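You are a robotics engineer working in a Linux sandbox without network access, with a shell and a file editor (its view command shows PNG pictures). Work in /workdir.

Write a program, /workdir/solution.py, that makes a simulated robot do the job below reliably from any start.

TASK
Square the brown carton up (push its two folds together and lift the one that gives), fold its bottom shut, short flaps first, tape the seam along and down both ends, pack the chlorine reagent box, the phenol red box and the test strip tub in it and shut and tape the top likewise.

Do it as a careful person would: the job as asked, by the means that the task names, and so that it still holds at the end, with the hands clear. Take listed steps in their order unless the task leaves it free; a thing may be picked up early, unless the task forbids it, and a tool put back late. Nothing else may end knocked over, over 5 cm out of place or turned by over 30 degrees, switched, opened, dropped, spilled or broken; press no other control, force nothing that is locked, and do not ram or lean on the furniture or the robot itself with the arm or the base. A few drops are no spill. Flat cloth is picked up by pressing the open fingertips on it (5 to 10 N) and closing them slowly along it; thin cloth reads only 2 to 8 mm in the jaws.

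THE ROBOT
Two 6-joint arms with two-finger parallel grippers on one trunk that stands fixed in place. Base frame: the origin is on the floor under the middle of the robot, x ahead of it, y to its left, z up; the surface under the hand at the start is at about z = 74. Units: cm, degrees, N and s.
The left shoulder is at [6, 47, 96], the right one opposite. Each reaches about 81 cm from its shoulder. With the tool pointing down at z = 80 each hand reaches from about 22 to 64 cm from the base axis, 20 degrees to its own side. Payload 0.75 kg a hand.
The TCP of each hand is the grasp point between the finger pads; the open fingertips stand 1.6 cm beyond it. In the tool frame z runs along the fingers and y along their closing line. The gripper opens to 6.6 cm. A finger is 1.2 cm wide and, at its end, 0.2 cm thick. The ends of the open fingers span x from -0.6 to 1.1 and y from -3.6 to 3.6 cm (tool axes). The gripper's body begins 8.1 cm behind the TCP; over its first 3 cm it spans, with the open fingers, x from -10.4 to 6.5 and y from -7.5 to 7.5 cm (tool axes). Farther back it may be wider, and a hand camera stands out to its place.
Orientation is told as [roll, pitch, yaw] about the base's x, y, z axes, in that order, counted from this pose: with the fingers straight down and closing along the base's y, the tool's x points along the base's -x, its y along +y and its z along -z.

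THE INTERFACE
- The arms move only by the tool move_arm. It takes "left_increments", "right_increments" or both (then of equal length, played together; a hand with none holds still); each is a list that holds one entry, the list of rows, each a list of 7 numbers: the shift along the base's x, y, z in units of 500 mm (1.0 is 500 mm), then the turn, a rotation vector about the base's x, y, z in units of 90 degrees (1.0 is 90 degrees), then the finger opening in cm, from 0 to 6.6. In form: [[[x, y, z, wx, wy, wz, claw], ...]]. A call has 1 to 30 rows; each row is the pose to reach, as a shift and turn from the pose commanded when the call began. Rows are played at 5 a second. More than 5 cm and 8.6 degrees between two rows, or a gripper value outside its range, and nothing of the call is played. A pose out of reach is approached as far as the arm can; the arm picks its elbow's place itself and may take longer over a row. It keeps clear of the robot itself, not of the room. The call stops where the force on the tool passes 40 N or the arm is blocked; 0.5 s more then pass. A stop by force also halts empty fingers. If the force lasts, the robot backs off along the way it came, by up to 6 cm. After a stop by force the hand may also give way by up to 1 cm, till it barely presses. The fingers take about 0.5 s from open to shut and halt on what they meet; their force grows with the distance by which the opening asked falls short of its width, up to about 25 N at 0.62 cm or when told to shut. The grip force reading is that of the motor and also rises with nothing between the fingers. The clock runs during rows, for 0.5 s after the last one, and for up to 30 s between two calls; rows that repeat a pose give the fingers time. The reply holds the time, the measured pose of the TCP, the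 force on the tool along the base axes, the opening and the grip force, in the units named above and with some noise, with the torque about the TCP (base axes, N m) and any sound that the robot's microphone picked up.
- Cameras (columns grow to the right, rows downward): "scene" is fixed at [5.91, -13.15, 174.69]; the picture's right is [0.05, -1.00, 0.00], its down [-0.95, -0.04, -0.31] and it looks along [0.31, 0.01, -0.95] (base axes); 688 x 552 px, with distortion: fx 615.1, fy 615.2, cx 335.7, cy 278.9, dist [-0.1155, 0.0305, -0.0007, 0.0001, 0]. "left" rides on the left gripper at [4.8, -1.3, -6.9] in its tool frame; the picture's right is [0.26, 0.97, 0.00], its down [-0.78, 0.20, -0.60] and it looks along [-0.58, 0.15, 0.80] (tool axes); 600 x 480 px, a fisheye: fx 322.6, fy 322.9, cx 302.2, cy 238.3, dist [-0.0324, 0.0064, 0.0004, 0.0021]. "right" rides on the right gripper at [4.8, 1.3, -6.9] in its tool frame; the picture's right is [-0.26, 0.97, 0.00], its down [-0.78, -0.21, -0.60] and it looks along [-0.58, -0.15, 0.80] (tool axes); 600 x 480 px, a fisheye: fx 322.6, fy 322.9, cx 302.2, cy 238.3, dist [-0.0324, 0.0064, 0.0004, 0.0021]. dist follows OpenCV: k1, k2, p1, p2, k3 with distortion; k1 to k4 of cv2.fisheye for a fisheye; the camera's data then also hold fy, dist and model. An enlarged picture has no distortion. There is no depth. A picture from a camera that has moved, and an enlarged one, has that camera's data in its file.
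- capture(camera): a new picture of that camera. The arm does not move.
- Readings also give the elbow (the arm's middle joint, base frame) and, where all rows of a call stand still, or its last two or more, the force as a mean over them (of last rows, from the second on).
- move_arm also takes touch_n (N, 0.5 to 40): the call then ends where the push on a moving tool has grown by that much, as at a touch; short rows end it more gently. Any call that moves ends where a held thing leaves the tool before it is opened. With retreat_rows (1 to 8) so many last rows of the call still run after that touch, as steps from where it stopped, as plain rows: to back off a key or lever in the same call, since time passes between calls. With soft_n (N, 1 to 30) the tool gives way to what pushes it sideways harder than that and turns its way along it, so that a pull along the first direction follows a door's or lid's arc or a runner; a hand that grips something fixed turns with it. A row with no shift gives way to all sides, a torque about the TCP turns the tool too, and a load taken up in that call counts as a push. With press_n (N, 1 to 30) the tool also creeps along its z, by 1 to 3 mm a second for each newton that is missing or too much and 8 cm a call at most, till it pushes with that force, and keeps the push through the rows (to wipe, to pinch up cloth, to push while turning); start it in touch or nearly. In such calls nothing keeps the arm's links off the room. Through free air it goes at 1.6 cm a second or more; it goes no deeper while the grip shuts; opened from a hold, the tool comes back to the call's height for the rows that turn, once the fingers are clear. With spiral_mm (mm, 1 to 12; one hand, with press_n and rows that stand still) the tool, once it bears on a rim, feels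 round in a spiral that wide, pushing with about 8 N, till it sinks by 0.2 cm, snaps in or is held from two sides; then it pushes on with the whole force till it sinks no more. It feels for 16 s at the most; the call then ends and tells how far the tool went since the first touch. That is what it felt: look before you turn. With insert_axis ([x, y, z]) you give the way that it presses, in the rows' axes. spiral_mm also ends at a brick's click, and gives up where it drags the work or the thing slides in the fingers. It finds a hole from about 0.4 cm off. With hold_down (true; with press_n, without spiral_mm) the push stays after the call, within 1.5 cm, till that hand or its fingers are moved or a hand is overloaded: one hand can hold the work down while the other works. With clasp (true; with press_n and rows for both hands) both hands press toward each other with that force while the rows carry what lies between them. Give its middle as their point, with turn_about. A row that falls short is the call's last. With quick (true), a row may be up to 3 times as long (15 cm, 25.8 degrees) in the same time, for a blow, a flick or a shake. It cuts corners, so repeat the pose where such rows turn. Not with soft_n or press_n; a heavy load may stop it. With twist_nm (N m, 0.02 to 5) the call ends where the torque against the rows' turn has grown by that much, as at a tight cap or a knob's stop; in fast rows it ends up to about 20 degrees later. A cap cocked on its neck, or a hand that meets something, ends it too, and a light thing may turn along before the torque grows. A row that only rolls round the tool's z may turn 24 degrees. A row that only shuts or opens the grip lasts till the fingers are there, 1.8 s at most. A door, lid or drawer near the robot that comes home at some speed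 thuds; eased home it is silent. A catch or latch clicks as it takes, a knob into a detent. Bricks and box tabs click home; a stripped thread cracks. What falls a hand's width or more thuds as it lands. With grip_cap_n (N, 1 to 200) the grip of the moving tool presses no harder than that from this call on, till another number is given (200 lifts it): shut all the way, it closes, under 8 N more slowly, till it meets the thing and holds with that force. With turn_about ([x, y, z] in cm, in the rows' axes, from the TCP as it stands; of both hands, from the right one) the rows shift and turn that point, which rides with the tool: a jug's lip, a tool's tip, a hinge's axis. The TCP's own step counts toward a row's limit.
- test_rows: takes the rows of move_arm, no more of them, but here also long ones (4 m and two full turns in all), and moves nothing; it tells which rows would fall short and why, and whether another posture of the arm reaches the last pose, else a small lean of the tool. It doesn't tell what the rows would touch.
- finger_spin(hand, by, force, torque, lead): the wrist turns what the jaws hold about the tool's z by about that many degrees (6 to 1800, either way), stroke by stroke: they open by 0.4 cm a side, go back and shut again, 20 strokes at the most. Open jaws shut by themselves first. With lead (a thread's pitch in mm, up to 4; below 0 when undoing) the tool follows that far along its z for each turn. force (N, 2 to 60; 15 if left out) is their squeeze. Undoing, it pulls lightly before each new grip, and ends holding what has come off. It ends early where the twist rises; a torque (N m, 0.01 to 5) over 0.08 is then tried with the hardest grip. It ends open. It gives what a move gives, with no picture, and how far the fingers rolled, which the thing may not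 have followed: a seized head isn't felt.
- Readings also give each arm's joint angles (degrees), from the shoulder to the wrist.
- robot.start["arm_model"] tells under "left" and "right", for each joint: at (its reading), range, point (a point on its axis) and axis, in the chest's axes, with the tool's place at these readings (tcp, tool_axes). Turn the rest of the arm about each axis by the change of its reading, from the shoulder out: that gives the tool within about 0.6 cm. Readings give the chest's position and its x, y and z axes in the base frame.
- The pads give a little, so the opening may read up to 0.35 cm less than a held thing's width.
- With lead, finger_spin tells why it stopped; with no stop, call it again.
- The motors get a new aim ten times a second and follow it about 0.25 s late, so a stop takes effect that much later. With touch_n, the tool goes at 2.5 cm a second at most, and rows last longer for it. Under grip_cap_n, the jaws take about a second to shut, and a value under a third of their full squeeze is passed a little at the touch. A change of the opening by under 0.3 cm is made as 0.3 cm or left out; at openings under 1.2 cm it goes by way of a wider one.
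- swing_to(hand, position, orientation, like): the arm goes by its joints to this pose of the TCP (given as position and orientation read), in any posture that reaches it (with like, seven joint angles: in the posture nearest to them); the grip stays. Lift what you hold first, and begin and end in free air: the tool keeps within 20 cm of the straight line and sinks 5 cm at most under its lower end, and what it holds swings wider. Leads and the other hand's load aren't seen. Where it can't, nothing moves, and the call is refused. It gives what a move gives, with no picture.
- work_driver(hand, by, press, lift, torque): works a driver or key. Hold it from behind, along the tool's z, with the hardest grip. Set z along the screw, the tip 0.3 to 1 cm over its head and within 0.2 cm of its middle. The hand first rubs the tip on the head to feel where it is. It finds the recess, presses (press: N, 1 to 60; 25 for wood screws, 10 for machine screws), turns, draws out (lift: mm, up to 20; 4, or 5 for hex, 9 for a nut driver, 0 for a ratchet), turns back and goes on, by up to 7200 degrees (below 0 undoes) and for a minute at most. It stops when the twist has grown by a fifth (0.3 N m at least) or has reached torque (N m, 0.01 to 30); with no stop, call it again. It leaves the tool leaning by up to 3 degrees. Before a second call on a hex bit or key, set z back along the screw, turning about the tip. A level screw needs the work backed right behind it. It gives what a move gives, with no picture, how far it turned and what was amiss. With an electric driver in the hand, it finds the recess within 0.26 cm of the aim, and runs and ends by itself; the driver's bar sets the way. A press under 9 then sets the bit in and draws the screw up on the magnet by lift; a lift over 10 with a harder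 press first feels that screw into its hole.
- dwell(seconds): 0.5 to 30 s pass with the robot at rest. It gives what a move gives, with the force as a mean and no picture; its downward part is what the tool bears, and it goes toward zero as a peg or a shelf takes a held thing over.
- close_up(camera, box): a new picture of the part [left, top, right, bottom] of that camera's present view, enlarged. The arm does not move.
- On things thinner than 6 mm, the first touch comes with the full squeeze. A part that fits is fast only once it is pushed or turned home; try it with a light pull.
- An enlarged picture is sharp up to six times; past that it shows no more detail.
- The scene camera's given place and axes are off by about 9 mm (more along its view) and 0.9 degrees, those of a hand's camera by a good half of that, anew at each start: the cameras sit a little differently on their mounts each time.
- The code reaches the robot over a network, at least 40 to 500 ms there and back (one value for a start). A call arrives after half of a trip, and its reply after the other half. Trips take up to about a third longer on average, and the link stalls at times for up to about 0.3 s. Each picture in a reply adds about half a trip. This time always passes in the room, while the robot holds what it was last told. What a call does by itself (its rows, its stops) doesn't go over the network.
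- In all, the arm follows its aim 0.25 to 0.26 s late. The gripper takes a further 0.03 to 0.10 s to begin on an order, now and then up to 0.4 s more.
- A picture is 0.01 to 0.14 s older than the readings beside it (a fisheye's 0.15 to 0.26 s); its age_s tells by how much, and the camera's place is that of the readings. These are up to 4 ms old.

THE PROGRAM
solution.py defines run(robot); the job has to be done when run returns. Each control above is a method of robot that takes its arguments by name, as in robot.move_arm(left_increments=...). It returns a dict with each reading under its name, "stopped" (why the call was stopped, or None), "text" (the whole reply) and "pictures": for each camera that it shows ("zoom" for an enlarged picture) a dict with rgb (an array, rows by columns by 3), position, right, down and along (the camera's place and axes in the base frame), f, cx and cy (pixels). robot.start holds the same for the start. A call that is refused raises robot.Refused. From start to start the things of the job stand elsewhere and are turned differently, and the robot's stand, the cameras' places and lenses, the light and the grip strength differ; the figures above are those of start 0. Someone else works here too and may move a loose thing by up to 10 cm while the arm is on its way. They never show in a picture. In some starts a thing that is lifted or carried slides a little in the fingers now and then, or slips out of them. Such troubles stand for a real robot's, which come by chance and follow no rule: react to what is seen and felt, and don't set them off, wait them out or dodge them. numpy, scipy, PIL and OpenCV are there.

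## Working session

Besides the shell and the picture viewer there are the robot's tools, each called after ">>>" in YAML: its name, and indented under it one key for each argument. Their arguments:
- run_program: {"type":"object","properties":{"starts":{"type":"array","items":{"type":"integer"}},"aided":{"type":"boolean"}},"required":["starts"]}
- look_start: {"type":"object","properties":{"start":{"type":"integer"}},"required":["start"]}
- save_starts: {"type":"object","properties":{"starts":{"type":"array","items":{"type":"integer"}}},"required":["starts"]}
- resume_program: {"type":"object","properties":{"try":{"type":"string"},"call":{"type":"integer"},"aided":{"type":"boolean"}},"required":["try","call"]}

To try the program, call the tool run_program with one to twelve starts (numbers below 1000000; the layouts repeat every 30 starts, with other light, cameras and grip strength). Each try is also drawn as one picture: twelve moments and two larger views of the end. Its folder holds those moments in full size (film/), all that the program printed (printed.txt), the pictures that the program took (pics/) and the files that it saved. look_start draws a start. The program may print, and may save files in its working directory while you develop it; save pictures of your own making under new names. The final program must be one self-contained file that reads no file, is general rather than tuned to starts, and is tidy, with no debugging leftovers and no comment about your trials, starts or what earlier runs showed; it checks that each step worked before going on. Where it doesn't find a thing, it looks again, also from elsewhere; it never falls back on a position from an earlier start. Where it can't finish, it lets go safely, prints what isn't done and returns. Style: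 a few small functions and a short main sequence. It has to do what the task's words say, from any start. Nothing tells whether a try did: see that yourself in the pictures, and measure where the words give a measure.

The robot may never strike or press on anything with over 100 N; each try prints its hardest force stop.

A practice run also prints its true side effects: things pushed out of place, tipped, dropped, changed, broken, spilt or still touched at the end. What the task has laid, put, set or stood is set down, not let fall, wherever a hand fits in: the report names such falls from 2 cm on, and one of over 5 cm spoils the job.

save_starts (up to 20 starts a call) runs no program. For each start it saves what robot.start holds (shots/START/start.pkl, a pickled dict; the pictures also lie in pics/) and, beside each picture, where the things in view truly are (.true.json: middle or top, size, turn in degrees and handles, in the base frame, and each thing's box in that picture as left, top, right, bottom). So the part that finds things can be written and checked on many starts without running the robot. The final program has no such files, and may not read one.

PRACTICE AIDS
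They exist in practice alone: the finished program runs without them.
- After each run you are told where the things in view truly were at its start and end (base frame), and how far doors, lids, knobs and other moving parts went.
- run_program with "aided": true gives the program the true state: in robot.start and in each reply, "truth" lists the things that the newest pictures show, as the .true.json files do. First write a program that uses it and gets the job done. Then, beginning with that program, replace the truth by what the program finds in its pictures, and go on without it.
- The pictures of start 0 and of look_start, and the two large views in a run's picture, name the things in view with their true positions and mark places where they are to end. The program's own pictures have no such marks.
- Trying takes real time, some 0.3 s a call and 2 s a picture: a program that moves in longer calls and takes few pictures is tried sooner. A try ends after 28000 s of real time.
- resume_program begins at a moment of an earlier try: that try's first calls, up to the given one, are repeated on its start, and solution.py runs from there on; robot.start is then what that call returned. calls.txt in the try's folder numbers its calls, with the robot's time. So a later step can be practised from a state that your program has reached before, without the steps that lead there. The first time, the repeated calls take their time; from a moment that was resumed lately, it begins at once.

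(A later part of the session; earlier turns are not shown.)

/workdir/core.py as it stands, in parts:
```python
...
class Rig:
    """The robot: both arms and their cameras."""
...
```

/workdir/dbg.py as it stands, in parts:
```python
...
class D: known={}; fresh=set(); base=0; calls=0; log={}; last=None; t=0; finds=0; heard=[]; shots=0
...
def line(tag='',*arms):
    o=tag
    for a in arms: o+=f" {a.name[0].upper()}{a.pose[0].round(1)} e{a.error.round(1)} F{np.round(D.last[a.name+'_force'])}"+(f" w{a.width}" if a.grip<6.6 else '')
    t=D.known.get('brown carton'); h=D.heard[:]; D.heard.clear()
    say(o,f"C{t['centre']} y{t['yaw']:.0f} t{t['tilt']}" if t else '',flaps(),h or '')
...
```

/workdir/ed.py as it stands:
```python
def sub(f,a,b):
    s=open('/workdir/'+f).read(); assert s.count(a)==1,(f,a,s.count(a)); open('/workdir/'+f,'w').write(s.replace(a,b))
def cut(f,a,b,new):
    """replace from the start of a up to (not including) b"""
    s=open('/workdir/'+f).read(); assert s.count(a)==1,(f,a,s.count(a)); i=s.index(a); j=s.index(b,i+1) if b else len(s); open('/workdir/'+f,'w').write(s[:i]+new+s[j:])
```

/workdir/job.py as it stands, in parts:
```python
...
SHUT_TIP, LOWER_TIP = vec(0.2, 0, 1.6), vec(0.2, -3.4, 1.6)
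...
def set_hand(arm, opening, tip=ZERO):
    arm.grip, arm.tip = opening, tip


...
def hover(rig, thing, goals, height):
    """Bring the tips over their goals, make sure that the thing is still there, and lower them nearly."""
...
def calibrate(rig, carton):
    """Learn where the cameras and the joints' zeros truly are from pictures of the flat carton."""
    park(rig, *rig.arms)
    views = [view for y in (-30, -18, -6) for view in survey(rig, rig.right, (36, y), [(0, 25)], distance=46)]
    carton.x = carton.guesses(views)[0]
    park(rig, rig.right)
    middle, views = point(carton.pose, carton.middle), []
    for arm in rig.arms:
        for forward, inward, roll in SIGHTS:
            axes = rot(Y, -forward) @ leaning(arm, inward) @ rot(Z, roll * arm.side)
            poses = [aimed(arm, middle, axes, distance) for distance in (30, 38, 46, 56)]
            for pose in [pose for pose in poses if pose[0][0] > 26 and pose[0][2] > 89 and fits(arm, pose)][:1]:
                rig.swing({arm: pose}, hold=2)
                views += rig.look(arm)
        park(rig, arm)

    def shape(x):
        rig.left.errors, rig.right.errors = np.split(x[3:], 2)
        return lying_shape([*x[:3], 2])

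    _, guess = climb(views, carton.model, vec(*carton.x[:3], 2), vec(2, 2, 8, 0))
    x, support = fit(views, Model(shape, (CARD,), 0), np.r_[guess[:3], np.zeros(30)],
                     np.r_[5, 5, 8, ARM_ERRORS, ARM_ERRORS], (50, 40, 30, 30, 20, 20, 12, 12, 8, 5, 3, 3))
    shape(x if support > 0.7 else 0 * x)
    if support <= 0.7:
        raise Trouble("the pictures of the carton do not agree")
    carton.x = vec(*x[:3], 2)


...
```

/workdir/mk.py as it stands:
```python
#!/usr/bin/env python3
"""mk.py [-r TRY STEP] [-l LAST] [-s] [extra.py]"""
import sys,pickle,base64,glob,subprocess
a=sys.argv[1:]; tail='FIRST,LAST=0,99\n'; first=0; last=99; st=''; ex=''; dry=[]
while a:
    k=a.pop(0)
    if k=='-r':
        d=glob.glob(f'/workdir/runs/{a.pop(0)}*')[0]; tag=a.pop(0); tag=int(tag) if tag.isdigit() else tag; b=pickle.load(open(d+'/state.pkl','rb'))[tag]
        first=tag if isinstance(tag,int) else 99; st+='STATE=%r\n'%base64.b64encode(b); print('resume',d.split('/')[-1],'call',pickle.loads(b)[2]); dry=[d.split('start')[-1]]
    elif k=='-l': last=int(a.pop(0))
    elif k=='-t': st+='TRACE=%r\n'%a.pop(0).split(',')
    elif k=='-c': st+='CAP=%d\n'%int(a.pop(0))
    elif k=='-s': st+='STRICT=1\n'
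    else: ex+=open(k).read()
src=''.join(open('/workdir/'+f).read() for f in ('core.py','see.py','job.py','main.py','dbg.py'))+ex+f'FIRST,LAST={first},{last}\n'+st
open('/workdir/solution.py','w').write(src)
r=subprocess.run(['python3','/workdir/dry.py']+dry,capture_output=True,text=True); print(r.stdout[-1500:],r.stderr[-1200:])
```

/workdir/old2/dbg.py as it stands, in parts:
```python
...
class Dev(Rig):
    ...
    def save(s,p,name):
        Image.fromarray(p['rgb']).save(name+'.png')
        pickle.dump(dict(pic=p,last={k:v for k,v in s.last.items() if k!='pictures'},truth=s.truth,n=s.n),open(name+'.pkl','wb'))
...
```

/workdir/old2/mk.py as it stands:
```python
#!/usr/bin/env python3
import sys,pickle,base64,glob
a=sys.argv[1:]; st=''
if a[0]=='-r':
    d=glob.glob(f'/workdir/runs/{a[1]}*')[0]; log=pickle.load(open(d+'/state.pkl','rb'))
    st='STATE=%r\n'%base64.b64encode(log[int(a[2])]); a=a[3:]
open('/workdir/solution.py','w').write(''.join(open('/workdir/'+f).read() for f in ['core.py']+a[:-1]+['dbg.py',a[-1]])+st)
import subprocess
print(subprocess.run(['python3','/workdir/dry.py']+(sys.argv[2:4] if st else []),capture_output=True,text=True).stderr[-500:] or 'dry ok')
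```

```bash
cd /workdir && ./tr_ 072 140 400 190
```

```text
[140] == 3 square the carton up t=268
[144] find carton lr [43.9 -1.5 1.4 1.4] err [-0.8 -0.2 0.4] s0.98 moved 0.0 W=2
[148] find carton lr [43.9 -1.5 1.4 1.5] err [-0.8 -0.2 0.4] s0.98 moved 0.0 W=2
[182] find carton lr [44.4 -0.8 0.3 6.9] err [-0.7 -0.2 0.3] s0.97 moved 0.8 W=7 bb=-1 lb=1 rb=1
[186] push_f:_left_fold(rig, ca| L[-0.24 11.93 1.47] e[-0.2 0 -0] F[-5 4 4] w0.0 R[-0.26 -27.74 0.94] e[-0.3 0 0] F[1 1 4] w0.0 C [0.7 0.2 -0.3] z74.2 t0 W=7 bb=-1 lb=1 rb=1
[190] push_f:_left_fold(rig, ca| L[-0.09 12.01 0.8] e[-0.1 0.1 -0.2] F[-4 3 4] w0.0 C [0.7 0.2 -0.3] z74.2 t0 W=7 bb=-1 lb=1 rb=1
[191] push_f:_left_fold(rig, ca| L[-0.18 12.06 0.11] e[-0.2 0.2 -0.3] F[-6 4 6] w0.0 C [0.7 0.2 -0.3] z74.2 t0 W=7 bb=-1 lb=1 rb=1
[192] push_f:_left_fold(rig, ca| L[-0.13 11.98 -0.1] e[-0.1 0.1 0.1] F[-9 8 13] w0.0 C [0.7 0.2 -0.3] z74.2 t0 W=7 bb=-1 lb=1 rb=1
[193] push_f:_left_fold(rig, ca| L[-0.12 11.97 -0.11] e[-0.1 0.1 0.5] F[-14 12 19] w0.0 C [0.7 0.2 -0.3] z74.2 t0 W=7 bb=-1 lb=1 rb=1
[194] push_f:_left_fold(rig, ca| L[-0.14 11.99 -0.07] e[-0.1 0.1 0] F[3 -1 -4] w0.0 C [0.7 0.2 -0.3] z74.2 t0 W=7 bb=-1 lb=1 rb=1
[196] push_f:go(rig.right, *map| R[0.59 -12.96 14.05] e[0.6 -0.6 0.3] F[-8 -10 2] w0.0 C [1.3 1.9 0.7] z74.2 t0 W=80 bb=-1 lb=1 rb=1
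[198] push_f:go(rig.right, *[fi| R[-0.11 -28.66 9.61] e[-0.1 -0.2 0.1] F[10 5 -3] w0.0 C [0.8 1.4 0.7] z74.2 t0 W=32 bb=-1 lb=1 rb=1
[199] push_f:r_left_fold(rig, c| L[0.16 26.03 16.97] e[0.2 0.1 0.1] F[0 -0 -5] w0.0 C [0.8 1.4 0.7] z74.2 t0 W=32 bb=-1 lb=1 rb=1
[203] find carton lr [44.4 0.5 0.6 31.7] err [-0.7 -0.1 -0.4] s0.95 moved 1.3 W=32 bb=-1 lb=1 rb=1
[207] overbe:_left_fold(rig, ca| L[-0.3 12.02 1.48] e[-0.3 0.1 -0] F[-5 4 5] w0.0 R[-0.04 -26.73 11.35] e[-0 0 0.1] F[2 -1 2] w2.43 C [0.7 0.1 0.4] z74.2 t0 W=32 bb=-1 lb=1 rb=1
[210] overbe:_left_fold(rig, ca| L[-0.05 12.06 0.88] e[-0.1 0.2 -0.3] F[-5 3 4] w0.0 C [0.7 0.1 0.4] z74.2 t0 W=32 bb=-1 lb=1 rb=1
[211] overbe:_left_fold(rig, ca| L[-0.11 12.1 0.17] e[-0.1 0.2 -0.4] F[-5 3 4] w0.0 C [0.7 0.1 0.4] z74.2 t0 W=32 bb=-1 lb=1 rb=1
[212] overbe:_left_fold(rig, ca| L[-0.11 12.06 -0.1] e[-0.1 0.2 0.1] F[-10 8 14] w0.0 C [0.7 0.1 0.4] z74.2 t0 W=32 bb=-1 lb=1 rb=1
[213] overbe:_left_fold(rig, ca| L[-0.09 12.06 -0.11] e[-0.1 0.2 0.4] F[-14 13 19] w0.0 C [0.7 0.1 0.4] z74.2 t0 W=32 bb=-1 lb=1 rb=1
[214] overbe:_left_fold(rig, ca| L[-0.09 12.04 -0.06] e[-0.1 0.1 0] F[4 -1 -4] w0.0 C [0.7 0.1 0.4] z74.2 t0 W=32 bb=-1 lb=1 rb=1
[215] overbe:go(right, *[corner| R[0.6 -11.3 16.22] e[0.6 -0.3 0.9] F[-2 -3 10] w2.43 C [1.2 1.5 1.4] z74.2 t0 W=85 bb=-1 lb=1 rb=1
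[216] overbe:r_left_fold(rig, c| L[0.01 26.01 16.92] e[0 0.1 0] F[-0 -1 -5] w0.0 C [1.2 1.5 1.4] z74.2 t0 W=85 bb=-1 lb=1 rb=1
[217] overbe:go(right, *[corner| R[-0.11 -0.84 12.91] e[-0.1 0.3 0.6] F[-9 -9 2] w2.39 C [0.7 0.5 0.4] z74.2 t0 W=133 bb=-1 lb=1 rb=1
[219] overbe:go(right, *[corner| R[-0.03 -11.94 16.31] e[-0 -0.1 0.2] F[10 5 -2] w2.38 C [0.6 0.3 0.4] z74.2 t0 W=88 bb=-1 lb=1 rb=1
[220] overbe:go(right, backed(r| R[0.07 -15.3 19.8] e[0.1 -0 0] F[9 5 -3] w2.36 C [0.6 0.3 0.4] z74.2 t0 W=87 bb=-1 lb=1 rb=1
[224] find carton lr [44.3 0.8 1 87.6] err [-0.7 -0 0] s0.87 moved 0.3 W=87 bb=-1 lb=1 rb=1
[224] == 4 stand the carton bottom up t=412
[228] find carton lr [44.3 0.8 1.1 87.4] err [-0.7 0 0.1] s0.88 moved 0.1 W=87 bb=-1 lb=1 rb=1
[231] stayed True 0.56 [-0 -1.1 -1.9 5.3]
[232] roll:r(rig, carton, {ar| L[-0.04 13.42 11.68] e[-0 -0.1 0.2] F[-6 2 5] w5.0 R[0.02 -14.19 11.34] e[0 0 -0.2] F[-6 -1 5] w4.96 C [0.7 -0.1 -0.1] z74.2 t0 W=87 bb=-1 lb=1 rb=1
[235] roll:both(hand, [(*star| L[-0.26 11.78 9.93] e[-0.3 -0 -0.1] F[-5 2 4] w5.0 R[-0.13 -12.59 9.93] e[-0.1 -0.1 -0.1] F[-5 -4 4] w4.96 C [0.7 -0.1 -0.1] z74.2 t0 W=87 bb=-1 lb=1 rb=1
[236] roll:both(hand, [start]| L[-0.21 10.93 9.96] e[-0.2 -0.1 -0] F[-6 6 5] w5.0 R[-0.11 -11.66 9.86] e[-0.1 0 -0.1] F[-6 -6 4] w4.96 C [0.7 -0.1 -0.1] z74.2 t0 W=87 bb=-1 lb=1 rb=1
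[237] roll:both(hand, aloft, | L[-3.06 10.42 18.44] e[-0.1 -0.2 -0.1] F[6 -1 -8] w5.02 R[-3.55 -11.93 18.31] e[-0.1 0.2 -0.2] F[7 -0 -7] w4.96 C [0.7 -0.1 -0.1] z74.2 t0 W=76 bb=-1 lb=1 rb=1
[238] roll:both(hand, [end], | L[-3.11 10.35 12.72] e[-0.1 -0.2 0.3] F[-7 7 9] w4.94 R[-3.29 -12.28 12.14] e[0.1 -0.2 -0.3] F[-6 -6 5] w4.98 C [0.7 -0.1 -0.1] z74.2 t0 W=77 bb=-1 lb=1 rb=1
[239] roll:both(hand, [(*end,| L[-2.95 11.5 12.47] e[0 -0.1 0.1] F[6 -2 -7] w5.0 R[-3.35 -13.24 11.99] e[0.1 -0.1 -0.4] F[6 2 -8] w4.96 C [0.7 -0.1 -0.1] z74.2 t0 W=82 bb=-1 lb=1 rb=1
[240] roll:both(hand, [(*end,| L[-2.82 15.43 12.56] e[0.1 -0.1 0.2] F[6 -2 -8] w5.0 R[-3.36 -17.13 12.18] e[0.2 -0 -0.2] F[6 2 -9] w4.96 C [0.7 -0.1 -0.1] z74.2 t0 W=82 bb=-1 lb=1 rb=1
[240] == 5 fold the short bottom flaps t=440
[244] NOT FOUND carton 0.38 [42.05 0.15 9]
[244] TROUBLE the carton is not to be seen ['fold_short_flaps', 'swivel', 'watch']
[244] L[33.8 24.3 111] e[0.1 -0.1 0.2] F[1 1 -4] R[33.9 -28.5 110.7] e[0.2 -0.1 -0.2] F[1 1 -4] C[41.9, 1.1, 74.2] y-81 t0 W=82 bb=-1 lb=1 rb=1
```

View /workdir/runs/072_start12/film.png

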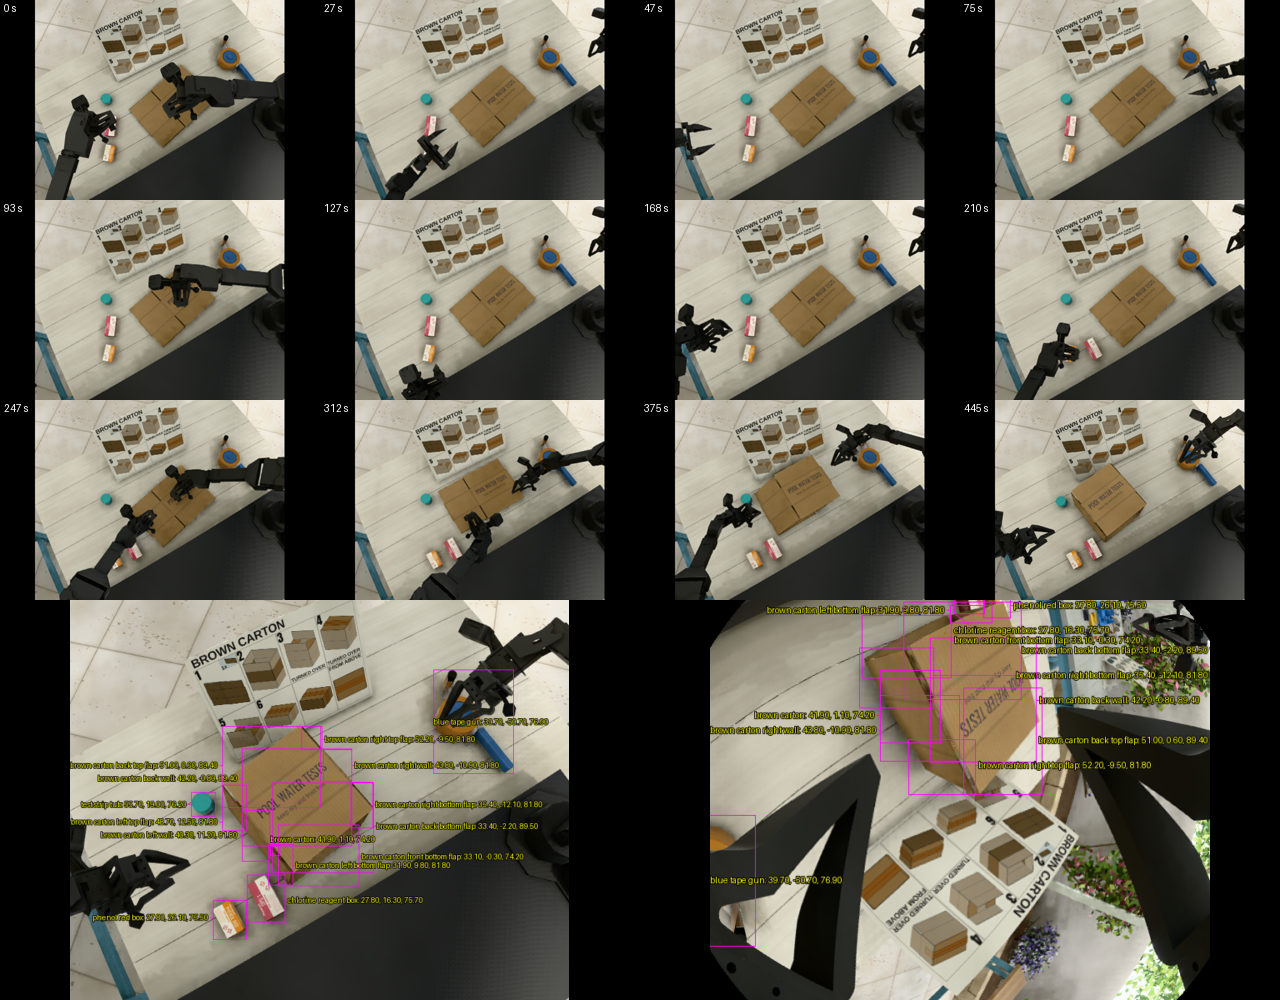

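```bash
cd /workdir && ls old2; grep -l -i "clasp\|roll" old2/*; tail -12 runs/072_start12/calls.txt | cut -c1-220
```

```text
an10.py
an11.py
an12.py
an13.py
an14.py
an15.py
an16.py
an17.py
an18.py
an4.py
an5.py
an6.py
an7.py
an8.py
an9.py
core.py
dbg.py
dry.py
e20.py
e21.py
e22.py
e23.py
e24.py
e25.py
e26.py
e27.py
e28.py
e29.py
e30.py
e31.py
e32.py
e33.py
e34.py
e35.py
e36.py
e37.py
e38.py
e39.py
e40.py
e41.py
e42.py
e43.py
e44.py
e45.py
mk.py
off.py
see.py
x.py
old2/an16.py
old2/e26.py
old2/e27.py
old2/x.py
233 423.8 s move_arm
234 424.9 s move_arm
235 426.4 s move_arm
236 428.0 s move_arm
237 434.8 s move_arm
238 437.6 s move_arm
239 438.7 s move_arm
240 440.1 s move_arm
241 441.8 s move_arm
242 444.6 s move_arm
243 444.8 s capture
244 445.2 s capture
```

```bash
cd /workdir && cat old2/e27.py; cat old2/x.py
```

```text
def zs(b):
    return ' '.join(f"{t['name'][13]}{t['centre'][2]}" for t in b.truth if t['name'].endswith('wall'))
def main(b,L,R):
    b.look('scene')
    C,Rz=vec(45.8,-3.9,74),rot(Z,-6); w,u,_=Rz.T
    P=C+Z*9.5
    for dip,g in [(0,5),(0,0),(10,5),(-8,5)]:
        both(b,lambda a:clasp_pose(a,P,Rz,0,dip,13),grip=g); b.settle(L,R)
        both(b,lambda a:clasp_pose(a,P,Rz,0,dip,10.6),speed=1); b.line(f'dip{dip} g{g}',L,R)
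        both(b,lambda a:clasp_pose(a,P+Z*2,Rz,0,dip,10.6),speed=0.5); b.line('up '+zs(b),L,R)
        both(b,lambda a:clasp_pose(a,P,Rz,0,dip,10.6),speed=0.5)
        both(b,lambda a:clasp_pose(a,P,Rz,0,dip,13))
def press(b,a,d,step=0.35,n=10,lag=0.35):
    """advance till the tool lags by this much more"""
    e0=-a.error@d
    for k in range(n):
        b.shift(a,d*step,hold=1,speed=1)
        if -a.error@d-e0>lag: return True
    return False
def carry(b,a,name,to,yaw=None):
    t=b.known[name]; y=wrap(t['yaw'],180) if 'box' in name else 0; P=np.array(t['centre']); P[2]=76.3
    b.via(a,(P+Z*12,rot(Z,y)@DOWN,OPEN),(P+Z*4,)); b.go(a,P,speed=1.5,hold=1); b.line('at',a)
    b.go(a,grip=0,hold=4,grip_cap_n=10); b.line('shut',a)
    T=vec(*to,76.3)
    b.via(a,(P+Z*9,),(T+Z*9,rot(Z,y if yaw is None else yaw)@DOWN),(T+Z*2,)); b.go(a,T,speed=1,hold=1)
    b.go(a,grip=OPEN,hold=2,grip_cap_n=200); b.shift(a,Z*12)
def drag(b,Ct,yt,at=(0,-12,0)):
    R=b.right; C,Rz=b.cpose(); P=C+Rz@at
    b.go(R,[P[0],P[1],82],Rz@DOWN,OPEN); b.go(R,[P[0],P[1],76.8],hold=1); press(b,R,-Z); b.line('press',R)
    for k in range(3):
        C,Rz=b.cpose(); dR=rot(Z,yt+90)@Rz.T; p,Q=R.aim
        b.go(R,p+(np.r_[Ct,74.2]+dR@(R.p-C)-R.p)*[1,1,0],dR@Q,speed=1.2,hold=1); b.line('drag',R)
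    b.go(R,R.p*[1,1,0]+Z*R.aim[0][2],R.R); b.shift(R,Z*6)
def clasp_pose(a,P,Rz,t,dip,half):
    Q=Rz@rot(X,a.side*dip)@rot(Y,t)@frame(-a.side*Y,x=-Z)
    return P+Rz[:,1]*a.side*(half+0.6*sin(dip))-Q@[0.2,0,1.6],Q
def both(b,f,speed=2.0,grip=None,hold=1,**k):
    rows={a:a.rows_to(*f(a),grip=grip,speed=speed) for a in b.arms}
    n=max(len(r) for r in rows.values())
    rows={a:[(*between(a.aim,r[-1][:2],(i+1)/n),r[-1][2]) for i in range(n)] for a,r in rows.items()}
    return b.play(rows,hold=hold,**k)
def sweep(b,f,n,hold=1,**k):
    return b.play({a:[(*f(a,(i+1)/n),a.grip) for i in range(n)] for a in b.arms},hold=hold,**k)
def stand(b,along=False):
    """centre on the table and axes of the standing carton"""
    l,r=b.known['brown carton left wall']['centre'],b.known['brown carton right wall']['centre']
    l,r=np.array(l),np.array(r); M=(l+r)/2; M[2]=74; d=l-r
    if d[1]<0 and not along: d=-d
    if along:
        d=rot(Z,90)@d
        if d[1]<0: d=-d
    return M,rot(Z,heading(d)-90)
def track(b,f,steps,gain=0.7,mask=(1,1,1),off=None,cap=3.5):
    off=off or {a:np.zeros(3) for a in b.arms}
    for s in steps:
        both(b,lambda a:(f(a,*s)[0]+off[a],f(a,*s)[1]),speed=1)
        for a in b.arms: off[a]=np.clip(off[a]+gain*(f(a,*s)[0]-a.p)*mask,-cap,cap)
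        b.line(str(s)+' '+str((L_:=b.left).p-f(L_,*s)[0])+str(b.right.p-f(b.right,*s)[0]))
    return off
ROLLER=vec(13.75,-4.65,0.1)
def gunR(move,a):
    c,s=cos(a),sin(a); x=-c*Z-s*move; y=-c*move+s*Z
    return np.column_stack([x,y,np.cross(x,y)])
GT=np.column_stack([-Z,Y,X])   # tool axes in the gun frame
def gunpose(b,P,Rg,tilt=0):
    return P+Rg@(b.mem['grip']-ROLLER),Rg@rot(Y,tilt)@GT
def takegun(b):
    R=b.right
    b.go(R,[42,-55,100],DOWN,OPEN); R.resync(); b.look('right')
    g=b.thing('blue tape gun'); Rg=rot(Z,g['yaw']); G=np.array(g['centre']); P=G+Rg@[-10.5,-1.7,-0.5]
    b.via(R,(P+Z*12,Rg@DOWN),(P+Z*3,)); b.go(R,P,speed=1,hold=1); b.settle(R)
    b.go(R,grip=0,hold=3,grip_cap_n=200)
    b.via(R,*[(P+Rg@[25*(1-cos(a)),0,25*sin(a)+1],) for a in (15,30,45,60)],speed=1.5)
    b.shift(R,Z*10,hold=2); b.go(R,hold=5,grip_cap_n=12); b.go(R,hold=5,grip_cap_n=200)
    b.mem['grip']=vec(-11.9,-1.7,-1.3); b.mem['home']=P,Rg
def gline(b,tag=''):
    g=b.thing('blue tape gun'); R=b.right; o=''
    Rg=R.R@(rot(Y,b.mem.get('tilt',0))@GT).T
    if g:
        o=f"c{(Rg.T@(np.array(g['centre'])-R.p)+b.mem['grip']).round(1)}"
    b.line(f"{tag} {o} ro{(R.p+Rg@(ROLLER-b.mem['grip'])).round(1)}",R)
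def gmeas(b):
    """true gun centre in the frame of the wanted gun"""
    g=b.thing('blue tape gun'); R=b.right; Rg=R.R@(rot(Y,b.mem.get('tilt',0))@GT).T
    c=Rg.T@(np.array(g['centre'])-R.p)+b.mem['grip']
    h=Rg.T@(np.array(g['handles'][0])-R.p)+b.mem['grip'] if 'handles' in g else None
    return c,h
def others(b):
    print([ {k:v for k,v in t.items() if k not in('box',)} for t in b.truth if not any(n in t['name'] for n in ('brown carton','box','tub','leaflet'))])
def gfit(b,tag=''):
    b.look('right'); R=b.right; g=b.thing('blue tape gun')
    c=R.R.T@(np.array(g['centre'])-R.p); h=R.R.T@(np.array(g['handles'][0])-R.p) if 'handles' in g else c*0
    d=c-h
    print(f"[{b.n}] {tag} c{c.round(1)} h{h.round(1)} pitch {np.degrees(np.arctan2(d[2],-d[0])):.0f} side {np.degrees(np.arctan2(d[1],np.hypot(d[0],d[2]))):.0f} w{R.width} F{R.force.round(0)} e{R.error.round(1)} tilt{g['tilt']}")
def gtrue(b):
    """true roller centre in the tool frame, and gun axes in the tool frame (hinge about tool y assumed)"""
    R=b.right; g=b.thing('blue tape gun'); c=R.R.T@(np.array(g['centre'])-R.p); h=R.R.T@(np.array(g['handles'][0])-R.p)
    d=unit(c-h); n=unit(np.cross(d,Y)); n=n if n[2]<0 or abs(n[2])<0.2 else -n
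    x=rot(n,-11)@d; y=np.cross(n,x)
    if y[1]<0: y,n=-y,-n; x=rot(n,-11)@d; y=np.cross(n,x)
    G=np.column_stack([x,y,n]); return c+G@ROLLER,G
def gP(b,s,z,lean,y=0):
    M,Rz=b.mem['M']; w,u,_=Rz.T; ro,G=b.mem['ro']
    Rt=gunR(-w,lean)@G.T; return M*[1,1,0]+w*s+u*y+Z*z-Rt@ro,Rt
def gl(b,tag=''):
    R=b.right; t=b.last['text']; snd=[l for l in t.split('\n') if 'sound' in l.lower() or 'heard' in l.lower()]
    b.line(f"{tag} {snd or ''} ro{(R.p+R.R@b.mem['ro'][0]).round(1)}",R)
def takegun2(b,gx=-8.5):
    R=b.right
    b.swing(R,vec(42,-55,100),DOWN,OPEN); R.resync(); b.look('right')
    g=b.known['blue tape gun']; Rg=rot(Z,g['yaw']); G=np.array(g['centre']); P=G+Rg@[gx,-1.7,-0.7]
    b.via(R,(P+Z*12,Rg@DOWN),(P+Z*4,)); b.settle(R); b.go(R,P,speed=1,hold=1); b.settle(R)
    b.go(R,grip=0,hold=3,grip_cap_n=200); r=15-gx
    b.via(R,*[(P+Rg@[r*(1-cos(a)),0,r*sin(a)+1],) for a in (15,30,45)],speed=1.5)
    R.load=4.4; b.shift(R,Z*14,hold=2); b.mem['home']=P,Rg
def retrue(b,tag=''):
    b.look('right'); ro,G=gtrue(b); b.mem['ro']=ro,G; b.right.tip=ro; R=b.right
    print(f"[{b.n}] {tag} tip{ro.round(1)} pitch {np.degrees(np.arcsin(G[2,0])):.0f} inplane {np.degrees(np.arcsin(G[1,0])):.0f} true roller {(R.p+R.R@ro).round(1)} tilt {b.known['blue tape gun']['tilt']}")
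def gS(b):
    M,Rz=b.mem['M']; R=b.right; v=Rz.T@(R.aim[0]+R.aim[1]@R.tip-M*[1,1,0]); return v[0],v[2]
def gl(b,tag=''):
    R=b.right; M,Rz=b.mem['M']; t=b.last['text']; snd=[l for l in t.split('\n') if 'heard' in l.lower()]
    b.line(f"{tag} {snd or ''} ro{(Rz.T@(R.p+R.R@R.tip-M*[1,1,0])).round(1)}",R)
def gP(b,s,z,lean,y=0,side=0):
    M,Rz=b.mem['M']; w,u,_=Rz.T; ro,G=b.mem['ro']
    Rt=gunR(-w,lean)@rot(Y,side or b.mem.get('side',0) or 1e-6)@G.T; return M*[1,1,0]+w*s+u*y+Z*z-Rt@ro,Rt
def ears(b):
    if hasattr(b,'heard'): return
    b.heard=[]; t=b.take
    def take(r):
        b.heard+=[f'{b.n}:'+l[7:] for l in r.get('text','').split('\n') if l.startswith('heard')]; return t(r)
    b.take=take
def gl(b,tag=''):
    R=b.right; M,Rz=b.mem['M']; ears(b); h=b.heard[:]; b.heard.clear()
    print(f"[{b.n}] {tag} {h or ''} ro{(Rz.T@(R.p+R.R@R.tip-M*[1,1,0])).round(1)} F{R.force.round(0)} w{R.width}")
def gG(b,s,z,le,y=0,speed=1.0,**k):
    """move the roller straight"""
    R=b.right; p1,R1=gP(b,s,z,le,y); a=(R.aim[0]+R.aim[1]@R.tip,R.aim[1]); c=(p1+R1@R.tip,R1)
    n=int(np.ceil(max(0.5,np.linalg.norm(c[0]-a[0])/speed,np.linalg.norm(rotvec(R1@a[1].T))/min(5,4*speed))))
    rows=[between(a,c,(i+1)/n) for i in range(n)]; push=k.pop('push',None)
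    return b.play({R:[(p-Q@R.tip,Q,R.grip) for p,Q in rows]},push=None if push is None else {R:push},**k)
def lookfar(b):
    L=b.left; M,Rz=b.mem['M']; w,u,_=Rz.T
    b.go(L,push=0*Z); b.via(L,(L.aim[0]+Z*4,),(L.aim[0]+Z*8+u*20,))
    b.swing(L,vec(51,13,93),frame(vec(-0.2,-1,-0.5),x=X+Z*0.5),hold=1); b.snap('left',at=[47.9,-1,89],half=70)
def lookpose(a,T,z,roll,dist):
    """tool pointing along z, its camera looking at T"""
    Q=frame(z,x=-X if z[2]<-0.5 else Z)@rot(Z,roll); d=Q@unit([-0.25,0.08*a.side,1])
    return T-d*dist-Q@[4.8,-1.3*a.side,-6.9],Q
def pathok(a,p,Q):
    q=a.joints
    for pp,QQ,_ in a.rows_round(p,Q):
        n=a.solve((pp,QQ))
        if not a.reaches((pp,QQ)) or np.abs(n-q).max()>14 or n[4]<12: return False
        q=n
    return True
```

```bash
cd /workdir && cat old2/e28.py old2/e29.py; head -30 old2/e30.py; grep -l "clasp_pose" old2/*; ls runs/072_start12/film
```

```text
def main(b,L,R):
    b.look('scene')
    M,Rz=vec(40.25,0.7,74),rot(Z,-1.3); w,u,_=Rz.T
    def pose(a,d,h):
        Q=Rz@rot(X,-a.side*5)@rot(Z,a.side*45)@DOWN
        return M+u*a.side*(11.2-d)+Z*(17.3+h)-Q@[0.2,0,1.6],Q
    def rel(a):
        t=Rz.T@(a.p+a.R@[0.2,0,1.6]-M); d,h=11.2-a.side*t[1],t[2]-17.3
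        return f' d{d:.1f} h{h:.1f} a{90-heading((d,h)):.0f}'
    for d,h in [(2.5,-4),(1.8,-4.8),(1,-5),(0.3,-5)]:
        both(b,lambda a:pose(a,d,h),speed=1); b.line(rel(L)+rel(R),L,R)
    b.snap('scene')
    both(b,lambda a:pose(a,3.5,-3),speed=1); b.line('back',L,R)
    both(b,lambda a:pose(a,3,4),speed=2)
    both(b,lambda a:pose(a,-4,13),speed=3); b.snap('scene'); b.line('free')
def main(b,L,R):
    b.look('scene')
    def pose(a,d,h,aside=0):
        Q=Rz@rot(Y,a.side*8)@rot(X,-a.side*(42 if a is L else 30))@rot(Z,a.side*90)@DOWN
        return M+u*a.side*aside+w*a.side*(8-d)+Z*(17.7+h)-Q@[0.2,0,1.6],Q
    M,Rz=stand(b); w,u,_=Rz.T
    both(b,lambda a:pose(a,-3,11,12),speed=3,grip=0); L.resync(); R.resync()
    for pusher,hb in (L,0.7),(R,-1.5):
        M,Rz=stand(b); w,u,_=Rz.T
        f=lambda a,d,h:pose(a,d,h) if a is pusher else pose(a,min(d,0),hb)
        both(b,lambda a:pose(a,-3,8,3),speed=3)
        both(b,lambda a:f(a,-2,4),speed=2); b.settle(L,R); b.look('scene')
        track(b,f,[(0,4),(1,4),(2,4),(3,3.7),(3.7,3.2),(4.3,2.4),(4.6,1.5),(4.6,0.7),(4.6,0.2)],mask=(1,1,0.3))
        b.line('',L,R)
        both(b,lambda a:pose(a,3,7) if a is pusher else pose(a,-3,hb),speed=1)
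        both(b,lambda a:pose(a,-3,9,3),speed=3); b.look('scene'); b.line('free')
    b.go(L,[35,25,105],DOWN); takegun(b); b.look('scene'); gline(b)
def main(b,L,R):
    b.snap('scene',at=[40,2,97],half=90); b.snap('left'); b.snap('right'); b.line('',L,R); print(L.q,R.q)
    for k in range(3):
        both(b,lambda a:(a.aim[0]-X*a.side*0.45,a.aim[1]),speed=1); b.line('',L,R)
    b.snap('scene',at=[40,2,97],half=90)
old2/e26.py
old2/e27.py
old2/x.py
00_0s.png
01_27s.png
02_47s.png
03_75s.png
04_93s.png
05_127s.png
06_168s.png
07_210s.png
08_247s.png
09_312s.png
10_375s.png
11_445s.png
```

```bash
cd /workdir && cat old2/e26.py; ls runs | head -80 | tr '\n' ' '; grep -l "dip0 g5" runs/*/printed.txt runs/*/log.txt 2>/dev/null
```

```text
def main(b,L,R):
    b.look('scene')
    C,Rz=vec(45.8,-3.9,74),rot(Z,-6); w,u,_=Rz.T
    P=C+Z*10; h=10.5; d=5
    both(b,lambda a:clasp_pose(a,P,Rz,0,d,13)); b.settle(L,R)
    both(b,lambda a:clasp_pose(a,P,Rz,0,d,h),speed=1); b.line(f'h{h}',L,R)
    both(b,lambda a:clasp_pose(a,P+Z*9.5,Rz,0,d,h),speed=1.5); b.line('up',L,R)
    M0=C+Z*17.35; M1=vec(40,0,74+17); R1=np.eye(3)
    def f(a,s):
        M,Q=between((M0,Rz),(M1,R1),s)
        return clasp_pose(a,M+Q@rot(Y,90*s)@[0,0,2.15],Q,90*s,d,h) if 0 else clasp_pose(a,M+Q@rot(Y,90*s)@[0,0,2.15],Q,90*s,d*(1-s),h)
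    sweep(b,f,20); b.line('turned',L,R); b.snap('scene')
    for z in [14,12.6,12.2]:
        both(b,lambda a:clasp_pose(a,vec(42.15,0,74+z),R1,90,0,h),speed=1); b.line(f'z{z}',L,R)
    both(b,lambda a:clasp_pose(a,vec(42.15,0,74+z),R1,90,0,15),speed=1); b.line('free',L,R); b.snap('scene')
    for t in b.truth: print(t['name'],t.get('centre'),t.get('pivot'),t.get('axis'))
002_start1 004_start1 005_start1 006_start1 007_start12 008_start12 009_start12 010_start12 011_start12 012_start12 013_start12 014_start12 015_start12 016_start12 017_start12 018_start12 019_start12 020_start12 021_start12 022_start12 023_start12 023_start3 023_start7 024_start12 025_start12 026_start12 027_start12 028_start12 029_start12 030_start12 031_start12 032_start12 033_start12 034_start12 035_start12 036_start12 037_start12 038_start12 039_start12 040_start12 041_start12 042_start12 043_start12 044_start12 045_start12 046_start12 047_start12 048_start12 049_start12 050_start12 051_start12 052_start12 053_start12 054_start12 055_start12 056_start12 057_start12 058_start12 059_start12 060_start12 061_start12 062_start12 063_start12 064_start12 064_start14 064_start22 064_start3 065_start12 066_start12 066_start17 066_start28 066_start5 067_start12 067_start17 067_start28 068_start12 069_start12 069_start28 069_start5 070_start12 runs/033_start12/printed.txt
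```

```bash
cd /workdir && python3 - <<'E'
from ed import *
sub('job.py','''    for arm in rig.arms:
        set_hand(arm, 5, SHUT_TIP)
    hover(rig, carton, {arm: hand''','''    set_hand(rig.left, 5.5, SHUT_TIP)
    set_hand(rig.right, 0, SHUT_TIP)  # one point against two: all three bear
    hover(rig, carton, {arm: hand''')
E
python3 mk.py -r 072_start12 4 -s -c 130 -t roll,swivel,fold_short_flaps,fold_long_flaps
```

```text
resume 072_start12 call 224
12 dry ['[261] == end t=0']
 
```

>>> resume_program:
  try: "072_start12"
  call: 224
  aided: true

```text
start 12: the program ran to its end; ended at 446 s after 21 calls; force stops 0; side effects: none; picture: runs/073_start12/film.png
truly, at the start (base frame, cm): brown carton middle [36.0, -4.1, 74.2], turned -78.0 degrees; chlorine reagent box middle [42.6, 20.5, 75.7], turned -34.0 degrees; brown carton inside top [31.6, -5.0, 81.8], turned -78.0 degrees; phenol red box middle [31.6, 26.9, 75.5], turned 141.0 degrees; test strip tub middle [55.7, 16.3, 76.2], turned -112.0 degrees; brown carton left bottom flap middle [26.9, -2.5, 74.8], turned to 0.0 degrees (shut 90.0, open 0.0); brown carton left top flap middle [43.5, 1.1, 74.8], turned to 0.0 degrees (shut 90.0, open 0.0); brown carton front bottom flap middle [27.3, -6.0, 74.2], turned to 0.0 degrees (shut 90.0, open 0.0); brown carton left wall middle [35.2, -0.7, 74.8], turned to 2.0 degrees (shut 90.0, open 0.0); brown carton back bottom flap middle [30.5, -20.6, 75.1], turned to 0.0 degrees (shut 90.0, open 0.0); brown carton back wall middle [39.2, -18.7, 75.1], turned to 178.0 degrees (shut 90.0, open 0.0); brown carton front top flap middle [44.7, -2.2, 74.2], turned to 0.0 degrees (shut 90.0, open 0.0); brown carton back top flap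 middle [47.9, -16.8, 75.1], turned to 0.0 degrees (shut 90.0, open 0.0)
truly, at the end (base frame, cm): brown carton middle [40.7, 1.2, 74.2], turned -83.0 degrees; chlorine reagent box middle [27.8, 16.3, 75.7], turned 0.0 degrees; phenol red box middle [27.8, 26.1, 75.5], turned -180.0 degrees; test strip tub middle [55.7, 19.0, 76.2], turned -113.0 degrees; brown carton left wall middle [39.5, 11.0, 81.8], turned to 79.9 degrees (shut 90.0, open 0.0); brown carton right bottom flap middle [33.8, -12.1, 81.7], turned to 1.2 degrees (shut 90.0, open 0.0); brown carton left bottom flap middle [31.1, 9.9, 81.8], turned to 0.9 degrees (shut 90.0, open 0.0); brown carton back bottom flap middle [32.2, -2.5, 89.4], turned to -0.8 degrees (shut 90.0, open 0.0); brown carton right wall middle [42.2, -11.2, 81.7], turned to 79.9 degrees (shut 90.0, open 0.0); brown carton back wall middle [41.0, -1.4, 89.3], turned to 100.1 degrees (shut 90.0, open 0.0); brown carton left top flap middle [47.9, 12.0, 81.8], turned to 0.3 degrees (shut 90.0, open 0.0); brown carton back top flap middle [49.8, -0.3, 89.3], turned to 0.0 degrees (shut 90.0, open 0.0); brown carton right top flap middle [50.7, -10.2, 81.7], turned to -0.0 degrees (shut 90.0, open 0.0); blue tape gun middle [39.7, -50.7, 76.9], turned 2.0 degrees; brown carton front bottom flap middle [31.9, 0.1, 74.2], turned to 0.1 degrees (shut 90.0, open 0.0)
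truly, parts that move: brown carton left bottom flap turns from 90 (shut) to 0 (open) degrees: 0 at the start, 0 to 1.8 on the way, 0.9 at the end; brown carton left top flap turns from 90 (shut) to 0 (open) degrees: 0 at the start, 0 to 0.3 on the way, 0.3 at the end; brown carton front bottom flap turns from 90 (shut) to 0 (open) degrees: 0 at the start, -0.4 to 0.1 on the way, 0.1 at the end; brown carton left wall turns from 90 (shut) to 0 (open) degrees: 2 at the start, 2 to 133.2 on the way, 79.9 at the end; brown carton back bottom flap turns from 90 (shut) to 0 (open) degrees: 0 at the start, -0.8 to 0 on the way, -0.8 at the end; brown carton back wall turns from 90 (shut) to 0 (open) degrees: 178 at the start, 46.8 to 178 on the way, 100.1 at the end; brown carton front top flap turns from 90 (shut) to 0 (open) degrees: 0 at the start, 0 to 0.2 on the way, 0.2 at the end; brown carton back top flap turns from 90 (shut) to 0 (open) degrees: 0 at the start, 0 to 0 on the way, 0 at the end
```

```bash
cd /workdir && ./tr_ 073 140 400 200
```

```text
[224] == 4 stand the carton bottom up t=412
[228] find carton lr [44.4 0.8 1.1 87.5] err [-0.6 -0 0.1] s0.89 moved 0.0 W=87 bb=-1 lb=1 rb=1
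[231] stayed True 0.38 [-0 -0.6 -0.9 3.1]
[232] roll:r(rig, carton, {ar| L[-0.07 13.44 11.62] e[-0.1 -0.1 0.1] F[-5 2 3] w5.49 R[0.05 -14.12 11.42] e[0.1 0.1 -0.1] F[-6 -2 4] w0.0 C [0.6 0 -0.1] z74.2 t0 W=87 bb=-1 lb=1 rb=1
[236] roll:both(hand, [(*star| L[-0.17 11.76 10.07] e[-0.2 -0.1 0.1] F[-6 3 5] w5.49 R[-0.04 -12.52 9.91] e[-0 -0 -0.1] F[-4 -2 3] w0.0 C [0.6 0 -0.1] z74.2 t0 W=87 bb=-1 lb=1 rb=1
[237] roll:both(hand, [start]| L[-0.17 10.93 10.07] e[-0.2 -0.1 0.1] F[-6 6 5] w5.49 R[-0.05 -11.63 9.89] e[-0.1 0.1 -0.1] F[-6 -6 5] w0.0 C [0.6 0 -0.1] z74.2 t0 W=87 bb=-1 lb=1 rb=1
[238] roll:both(hand, aloft, | L[-2.98 10.57 18.5] e[0 -0.1 0] F[7 -0 -9] w5.51 R[-3.48 -11.89 18.3] e[-0 0.2 -0.2] F[7 -1 -7] w0.0 C [0.6 0 -0.1] z74.2 t0 W=77 bb=-1 lb=1 rb=1
[239] roll:both(hand, [end], | L[-2.98 10.52 12.8] e[0 -0.1 0.4] F[-5 6 8] w5.45 R[-3.36 -12.18 12.13] e[0.1 -0.1 -0.3] F[-5 -6 5] w0.0 C [0.6 0 -0.1] z74.2 t0 W=79 bb=-1 lb=1 rb=1
[240] roll:both(hand, [(*end,| L[-2.98 11.57 12.56] e[-0 -0.1 0.2] F[6 -2 -8] w5.49 R[-3.35 -13.15 12.08] e[0.1 -0.1 -0.3] F[7 4 -9] w0.0 C [0.6 0 -0.1] z74.2 t0 W=80 bb=-1 lb=1 rb=1
[241] roll:both(hand, [(*end,| L[-2.78 15.58 12.58] e[0.1 -0.1 0.2] F[6 -1 -8] w5.49 R[-3.36 -17.09 12.19] e[0.2 -0 -0.2] F[7 3 -8] w0.0 C [0.6 0 -0.1] z74.2 t0 W=80 bb=-1 lb=1 rb=1
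[241] == 5 fold the short bottom flaps t=441
[245] NOT FOUND carton 0.35 [40.85 -0.1 6.93]
[245] TROUBLE the carton is not to be seen ['fold_short_flaps', 'swivel', 'watch']
[245] L[33.8 24.4 111.2] e[0.1 -0 0.3] F[-0 -1 -4] R[33.9 -28.4 110.7] e[0.3 -0 -0.1] F[3 2 -4] C[40.7, 1.2, 74.2] y-83 t0 W=80 bb=-1 lb=1 rb=1
```

```bash
cd /workdir && cat >> dbg.py <<'E'
def scene(rig,tag=None):
    p=rig.robot.capture(camera='scene')['pictures']['scene']
    Image.fromarray(p['rgb']).save(f's{D.shots:02d}.png'); D.shots+=1
    if tag is not None: line(tag,*rig.arms)
E
cat > x1.py <<'E'
_both=Rig.both
def both(rig,pose,stations,**k):
    if len(stations)==13:
        for i in range(0,13,2):
            _both(rig,pose,stations[max(i-1,0):i+1],**k); scene(rig,f'st{i}')
    else: _both(rig,pose,stations,**k)
Rig.both=both
E
python3 mk.py -r 072_start12 4 -l 4 -s -c 130 x1.py; cat mont.py
```

```text
resume 072_start12 call 224
12 dry ['[247] == 5 fold the short bottom flaps t=0']
 
import sys
from PIL import Image,ImageDraw
def mont(files,out,cols=2,w=688):
    ims=[Image.open(f).convert('RGB') for f in files]
    h=int(w*0.8)
    W=Image.new('RGB',(cols*w,((len(ims)+cols-1)//cols)*h))
    for i,im in enumerate(ims):
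        im=im.resize((w,int(im.height*w/im.width)),Image.LANCZOS); ImageDraw.Draw(im).text((4,2),files[i].split('/')[-1][:-4],fill=(255,0,0),font_size=16)
        W.paste(im,((i%cols)*w,(i//cols)*h))
    W.save(out,quality=90)
if __name__=='__main__':
    mont(sys.argv[3:],'/workdir/v/m.jpg',int(sys.argv[1]),int(sys.argv[2]))
```

>>> resume_program:
  try: "072_start12"
  call: 224
  aided: true

```text
start 12: the program ran to its end; ended at 448 s after 29 calls; force stops 0; side effects: none; picture: runs/074_start12/film.png
truly, at the start (base frame, cm): brown carton middle [36.0, -4.1, 74.2], turned -78.0 degrees; chlorine reagent box middle [42.6, 20.5, 75.7], turned -34.0 degrees; brown carton inside top [31.6, -5.0, 81.8], turned -78.0 degrees; phenol red box middle [31.6, 26.9, 75.5], turned 141.0 degrees; test strip tub middle [55.7, 16.3, 76.2], turned -112.0 degrees; brown carton left bottom flap middle [26.9, -2.5, 74.8], turned to 0.0 degrees (shut 90.0, open 0.0); brown carton left top flap middle [43.5, 1.1, 74.8], turned to 0.0 degrees (shut 90.0, open 0.0); brown carton front bottom flap middle [27.3, -6.0, 74.2], turned to 0.0 degrees (shut 90.0, open 0.0); brown carton left wall middle [35.2, -0.7, 74.8], turned to 2.0 degrees (shut 90.0, open 0.0); brown carton back bottom flap middle [30.5, -20.6, 75.1], turned to 0.0 degrees (shut 90.0, open 0.0); brown carton back wall middle [39.2, -18.7, 75.1], turned to 178.0 degrees (shut 90.0, open 0.0); brown carton front top flap middle [44.7, -2.2, 74.2], turned to 0.0 degrees (shut 90.0, open 0.0); brown carton back top flap middle [47.9, -16.8, 75.1], turned to 0.0 degrees (shut 90.0, open 0.0)
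truly, at the end (base frame, cm): brown carton middle [40.7, 1.8, 74.2], turned -84.0 degrees; chlorine reagent box middle [27.8, 16.3, 75.7], turned 0.0 degrees; phenol red box middle [27.8, 26.1, 75.5], turned -180.0 degrees; test strip tub middle [55.7, 19.0, 76.2], turned -113.0 degrees; brown carton right wall middle [42.1, -10.6, 81.7], turned to 79.9 degrees (shut 90.0, open 0.0); brown carton left wall middle [39.7, 11.6, 81.8], turned to 79.9 degrees (shut 90.0, open 0.0); brown carton left top flap middle [48.1, 12.5, 81.8], turned to 0.3 degrees (shut 90.0, open 0.0); brown carton right bottom flap middle [33.6, -11.5, 81.7], turned to 1.2 degrees (shut 90.0, open 0.0); brown carton right top flap middle [50.5, -9.7, 81.7], turned to -0.0 degrees (shut 90.0, open 0.0); brown carton left bottom flap middle [31.2, 10.6, 81.8], turned to 0.9 degrees (shut 90.0, open 0.0); brown carton back wall middle [41.0, -0.8, 89.3], turned to 100.1 degrees (shut 90.0, open 0.0); brown carton back bottom flap middle [32.2, -1.8, 89.4], turned to -0.7 degrees (shut 90.0, open 0.0); brown carton back top flap middle [49.9, 0.1, 89.3], turned to 0.0 degrees (shut 90.0, open 0.0); brown carton front top flap middle [49.6, 2.7, 74.2], turned to 0.1 degrees (shut 90.0, open 0.0); brown carton front bottom flap middle [31.9, 0.8, 74.2], turned to 0.0 degrees (shut 90.0, open 0.0); leaflet middle [71.4, -14.1, 87.3], turned -91.0 degrees
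truly, parts that move: brown carton left bottom flap turns from 90 (shut) to 0 (open) degrees: 0 at the start, 0 to 0.9 on the way, 0.9 at the end; brown carton left top flap turns from 90 (shut) to 0 (open) degrees: 0 at the start, 0 to 0.3 on the way, 0.3 at the end; brown carton front bottom flap turns from 90 (shut) to 0 (open) degrees: 0 at the start, 0 to 0 on the way, 0 at the end; brown carton left wall turns from 90 (shut) to 0 (open) degrees: 2 at the start, 2 to 87.4 on the way, 79.9 at the end; brown carton back bottom flap turns from 90 (shut) to 0 (open) degrees: 0 at the start, -0.8 to 0 on the way, -0.7 at the end; brown carton back wall turns from 90 (shut) to 0 (open) degrees: 178 at the start, 92.6 to 178 on the way, 100.1 at the end; brown carton front top flap turns from 90 (shut) to 0 (open) degrees: 0 at the start, 0 to 0.2 on the way, 0.1 at the end; brown carton back top flap turns from 90 (shut) to 0 (open) degrees: 0 at the start, 0 to 0 on the way, 0 at the end
```

```bash
cd /workdir && ./tr_ 074 140 400 200; cat > ms <<'E'
#!/usr/bin/env python3
"""ms RUN glob [cols] [crop l,t,r,b] [size]"""
import sys,glob
from PIL import Image
a=sys.argv; fs=sorted(glob.glob(f'/workdir/runs/{a[1]}*/{a[2]}.png')); cols=int(a[3]) if len(a)>3 else 4
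ims=[Image.open(f).convert('RGB') for f in fs]
if len(a)>4 and a[4]!='-': ims=[im.crop(tuple(map(int,a[4].split(',')))) for im in ims]
w=int(a[5]) if len(a)>5 else 1280//cols; h=w*ims[0].size[1]//ims[0].size[0]
W=Image.new('RGB',(w*min(cols,len(ims)),h*((len(ims)+cols-1)//cols)))
for i,im in enumerate(ims): W.paste(im.resize((w,h),Image.LANCZOS),(i%cols*w,i//cols*h))
W.save('/workdir/v/m.jpg',quality=90); print(len(ims))
E
chmod +x ms; ./ms 074 's0*' 4 100,80,440,380
```

```text
[224] == 4 stand the carton bottom up t=412
[228] find carton lr [44.4 0.7 1 87.6] err [-0.6 -0.1 0] s0.88 moved 0.0 W=87 bb=-1 lb=1 rb=1
[231] stayed True 0.6 [0 -0.7 -4.9 4.4]
[238] st0 L[44.2 11.7 92.5] e[0 -0.1 0] F[8 -0 -8] w5.49 R[44.6 -10.9 92.1] e[0 0 -0.4] F[8 -1 -8] w0.0 C[45.5, 1.5, 82.6] y-89 t1 W=85 bb=-1 lb=1 rb=1
[240] st2 L[43.6 11.7 92.4] e[-0 -0 -0.1] F[-6 5 3] w5.51 R[43.9 -10.9 92.1] e[-0 0.1 -0.4] F[2 -2 2] w0.0 C[42.4, 1.3, 82.7] y-89 t15 W=85 bb=-1 lb=1 rb=1
[242] st4 L[43.3 11.6 92.5] e[0.1 -0 0] F[1 2 1] w5.51 R[43.3 -11 92.2] e[-0.1 0.1 -0.3] F[1 -2 3] w0.0 C[48.5, 0.5, 81.9] y-90 t24 W=83 bb=-1 lb=1 rb=1
[244] st6 L[42.7 11.5 92.5] e[0 -0.1 0] F[-0 3 3] w5.51 R[42.8 -11.1 92.1] e[-0 0.1 -0.4] F[2 -2 1] w0.0 C[48.5, 0.5, 81.9] y-90 t24 W=83 bb=-1 lb=1 rb=1
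[246] st8 L[42.2 11.4 92.4] e[0 -0 -0.1] F[2 3 2] w5.51 R[42.3 -11.1 92.3] e[-0 0.1 -0.2] F[8 1 -6] w0.0 C[42.4, 0.6, 80.9] y-86 t7 W=81 bb=-1 lb=1 rb=1
[248] st10 L[41.7 11.3 92.5] e[0 -0.1 -0] F[8 -0 -8] w5.51 R[41.7 -11.2 92.3] e[-0.1 0.1 -0.2] F[7 1 -8] w0.0 C[42.7, 0.5, 80.8] y-85 t11 W=79 bb=-1 lb=1 rb=1
[250] st12 L[41.2 11.3 92.5] e[0.1 -0.1 -0] F[7 -0 -8] w5.51 R[41.1 -11.2 92.3] e[-0 0.2 -0.2] F[7 -1 -7] w0.0 C[40.8, 0.5, 80.8] y-83 t10 W=77 bb=-1 lb=1 rb=1
[253] == 5 fold the short bottom flaps t=448
7
```

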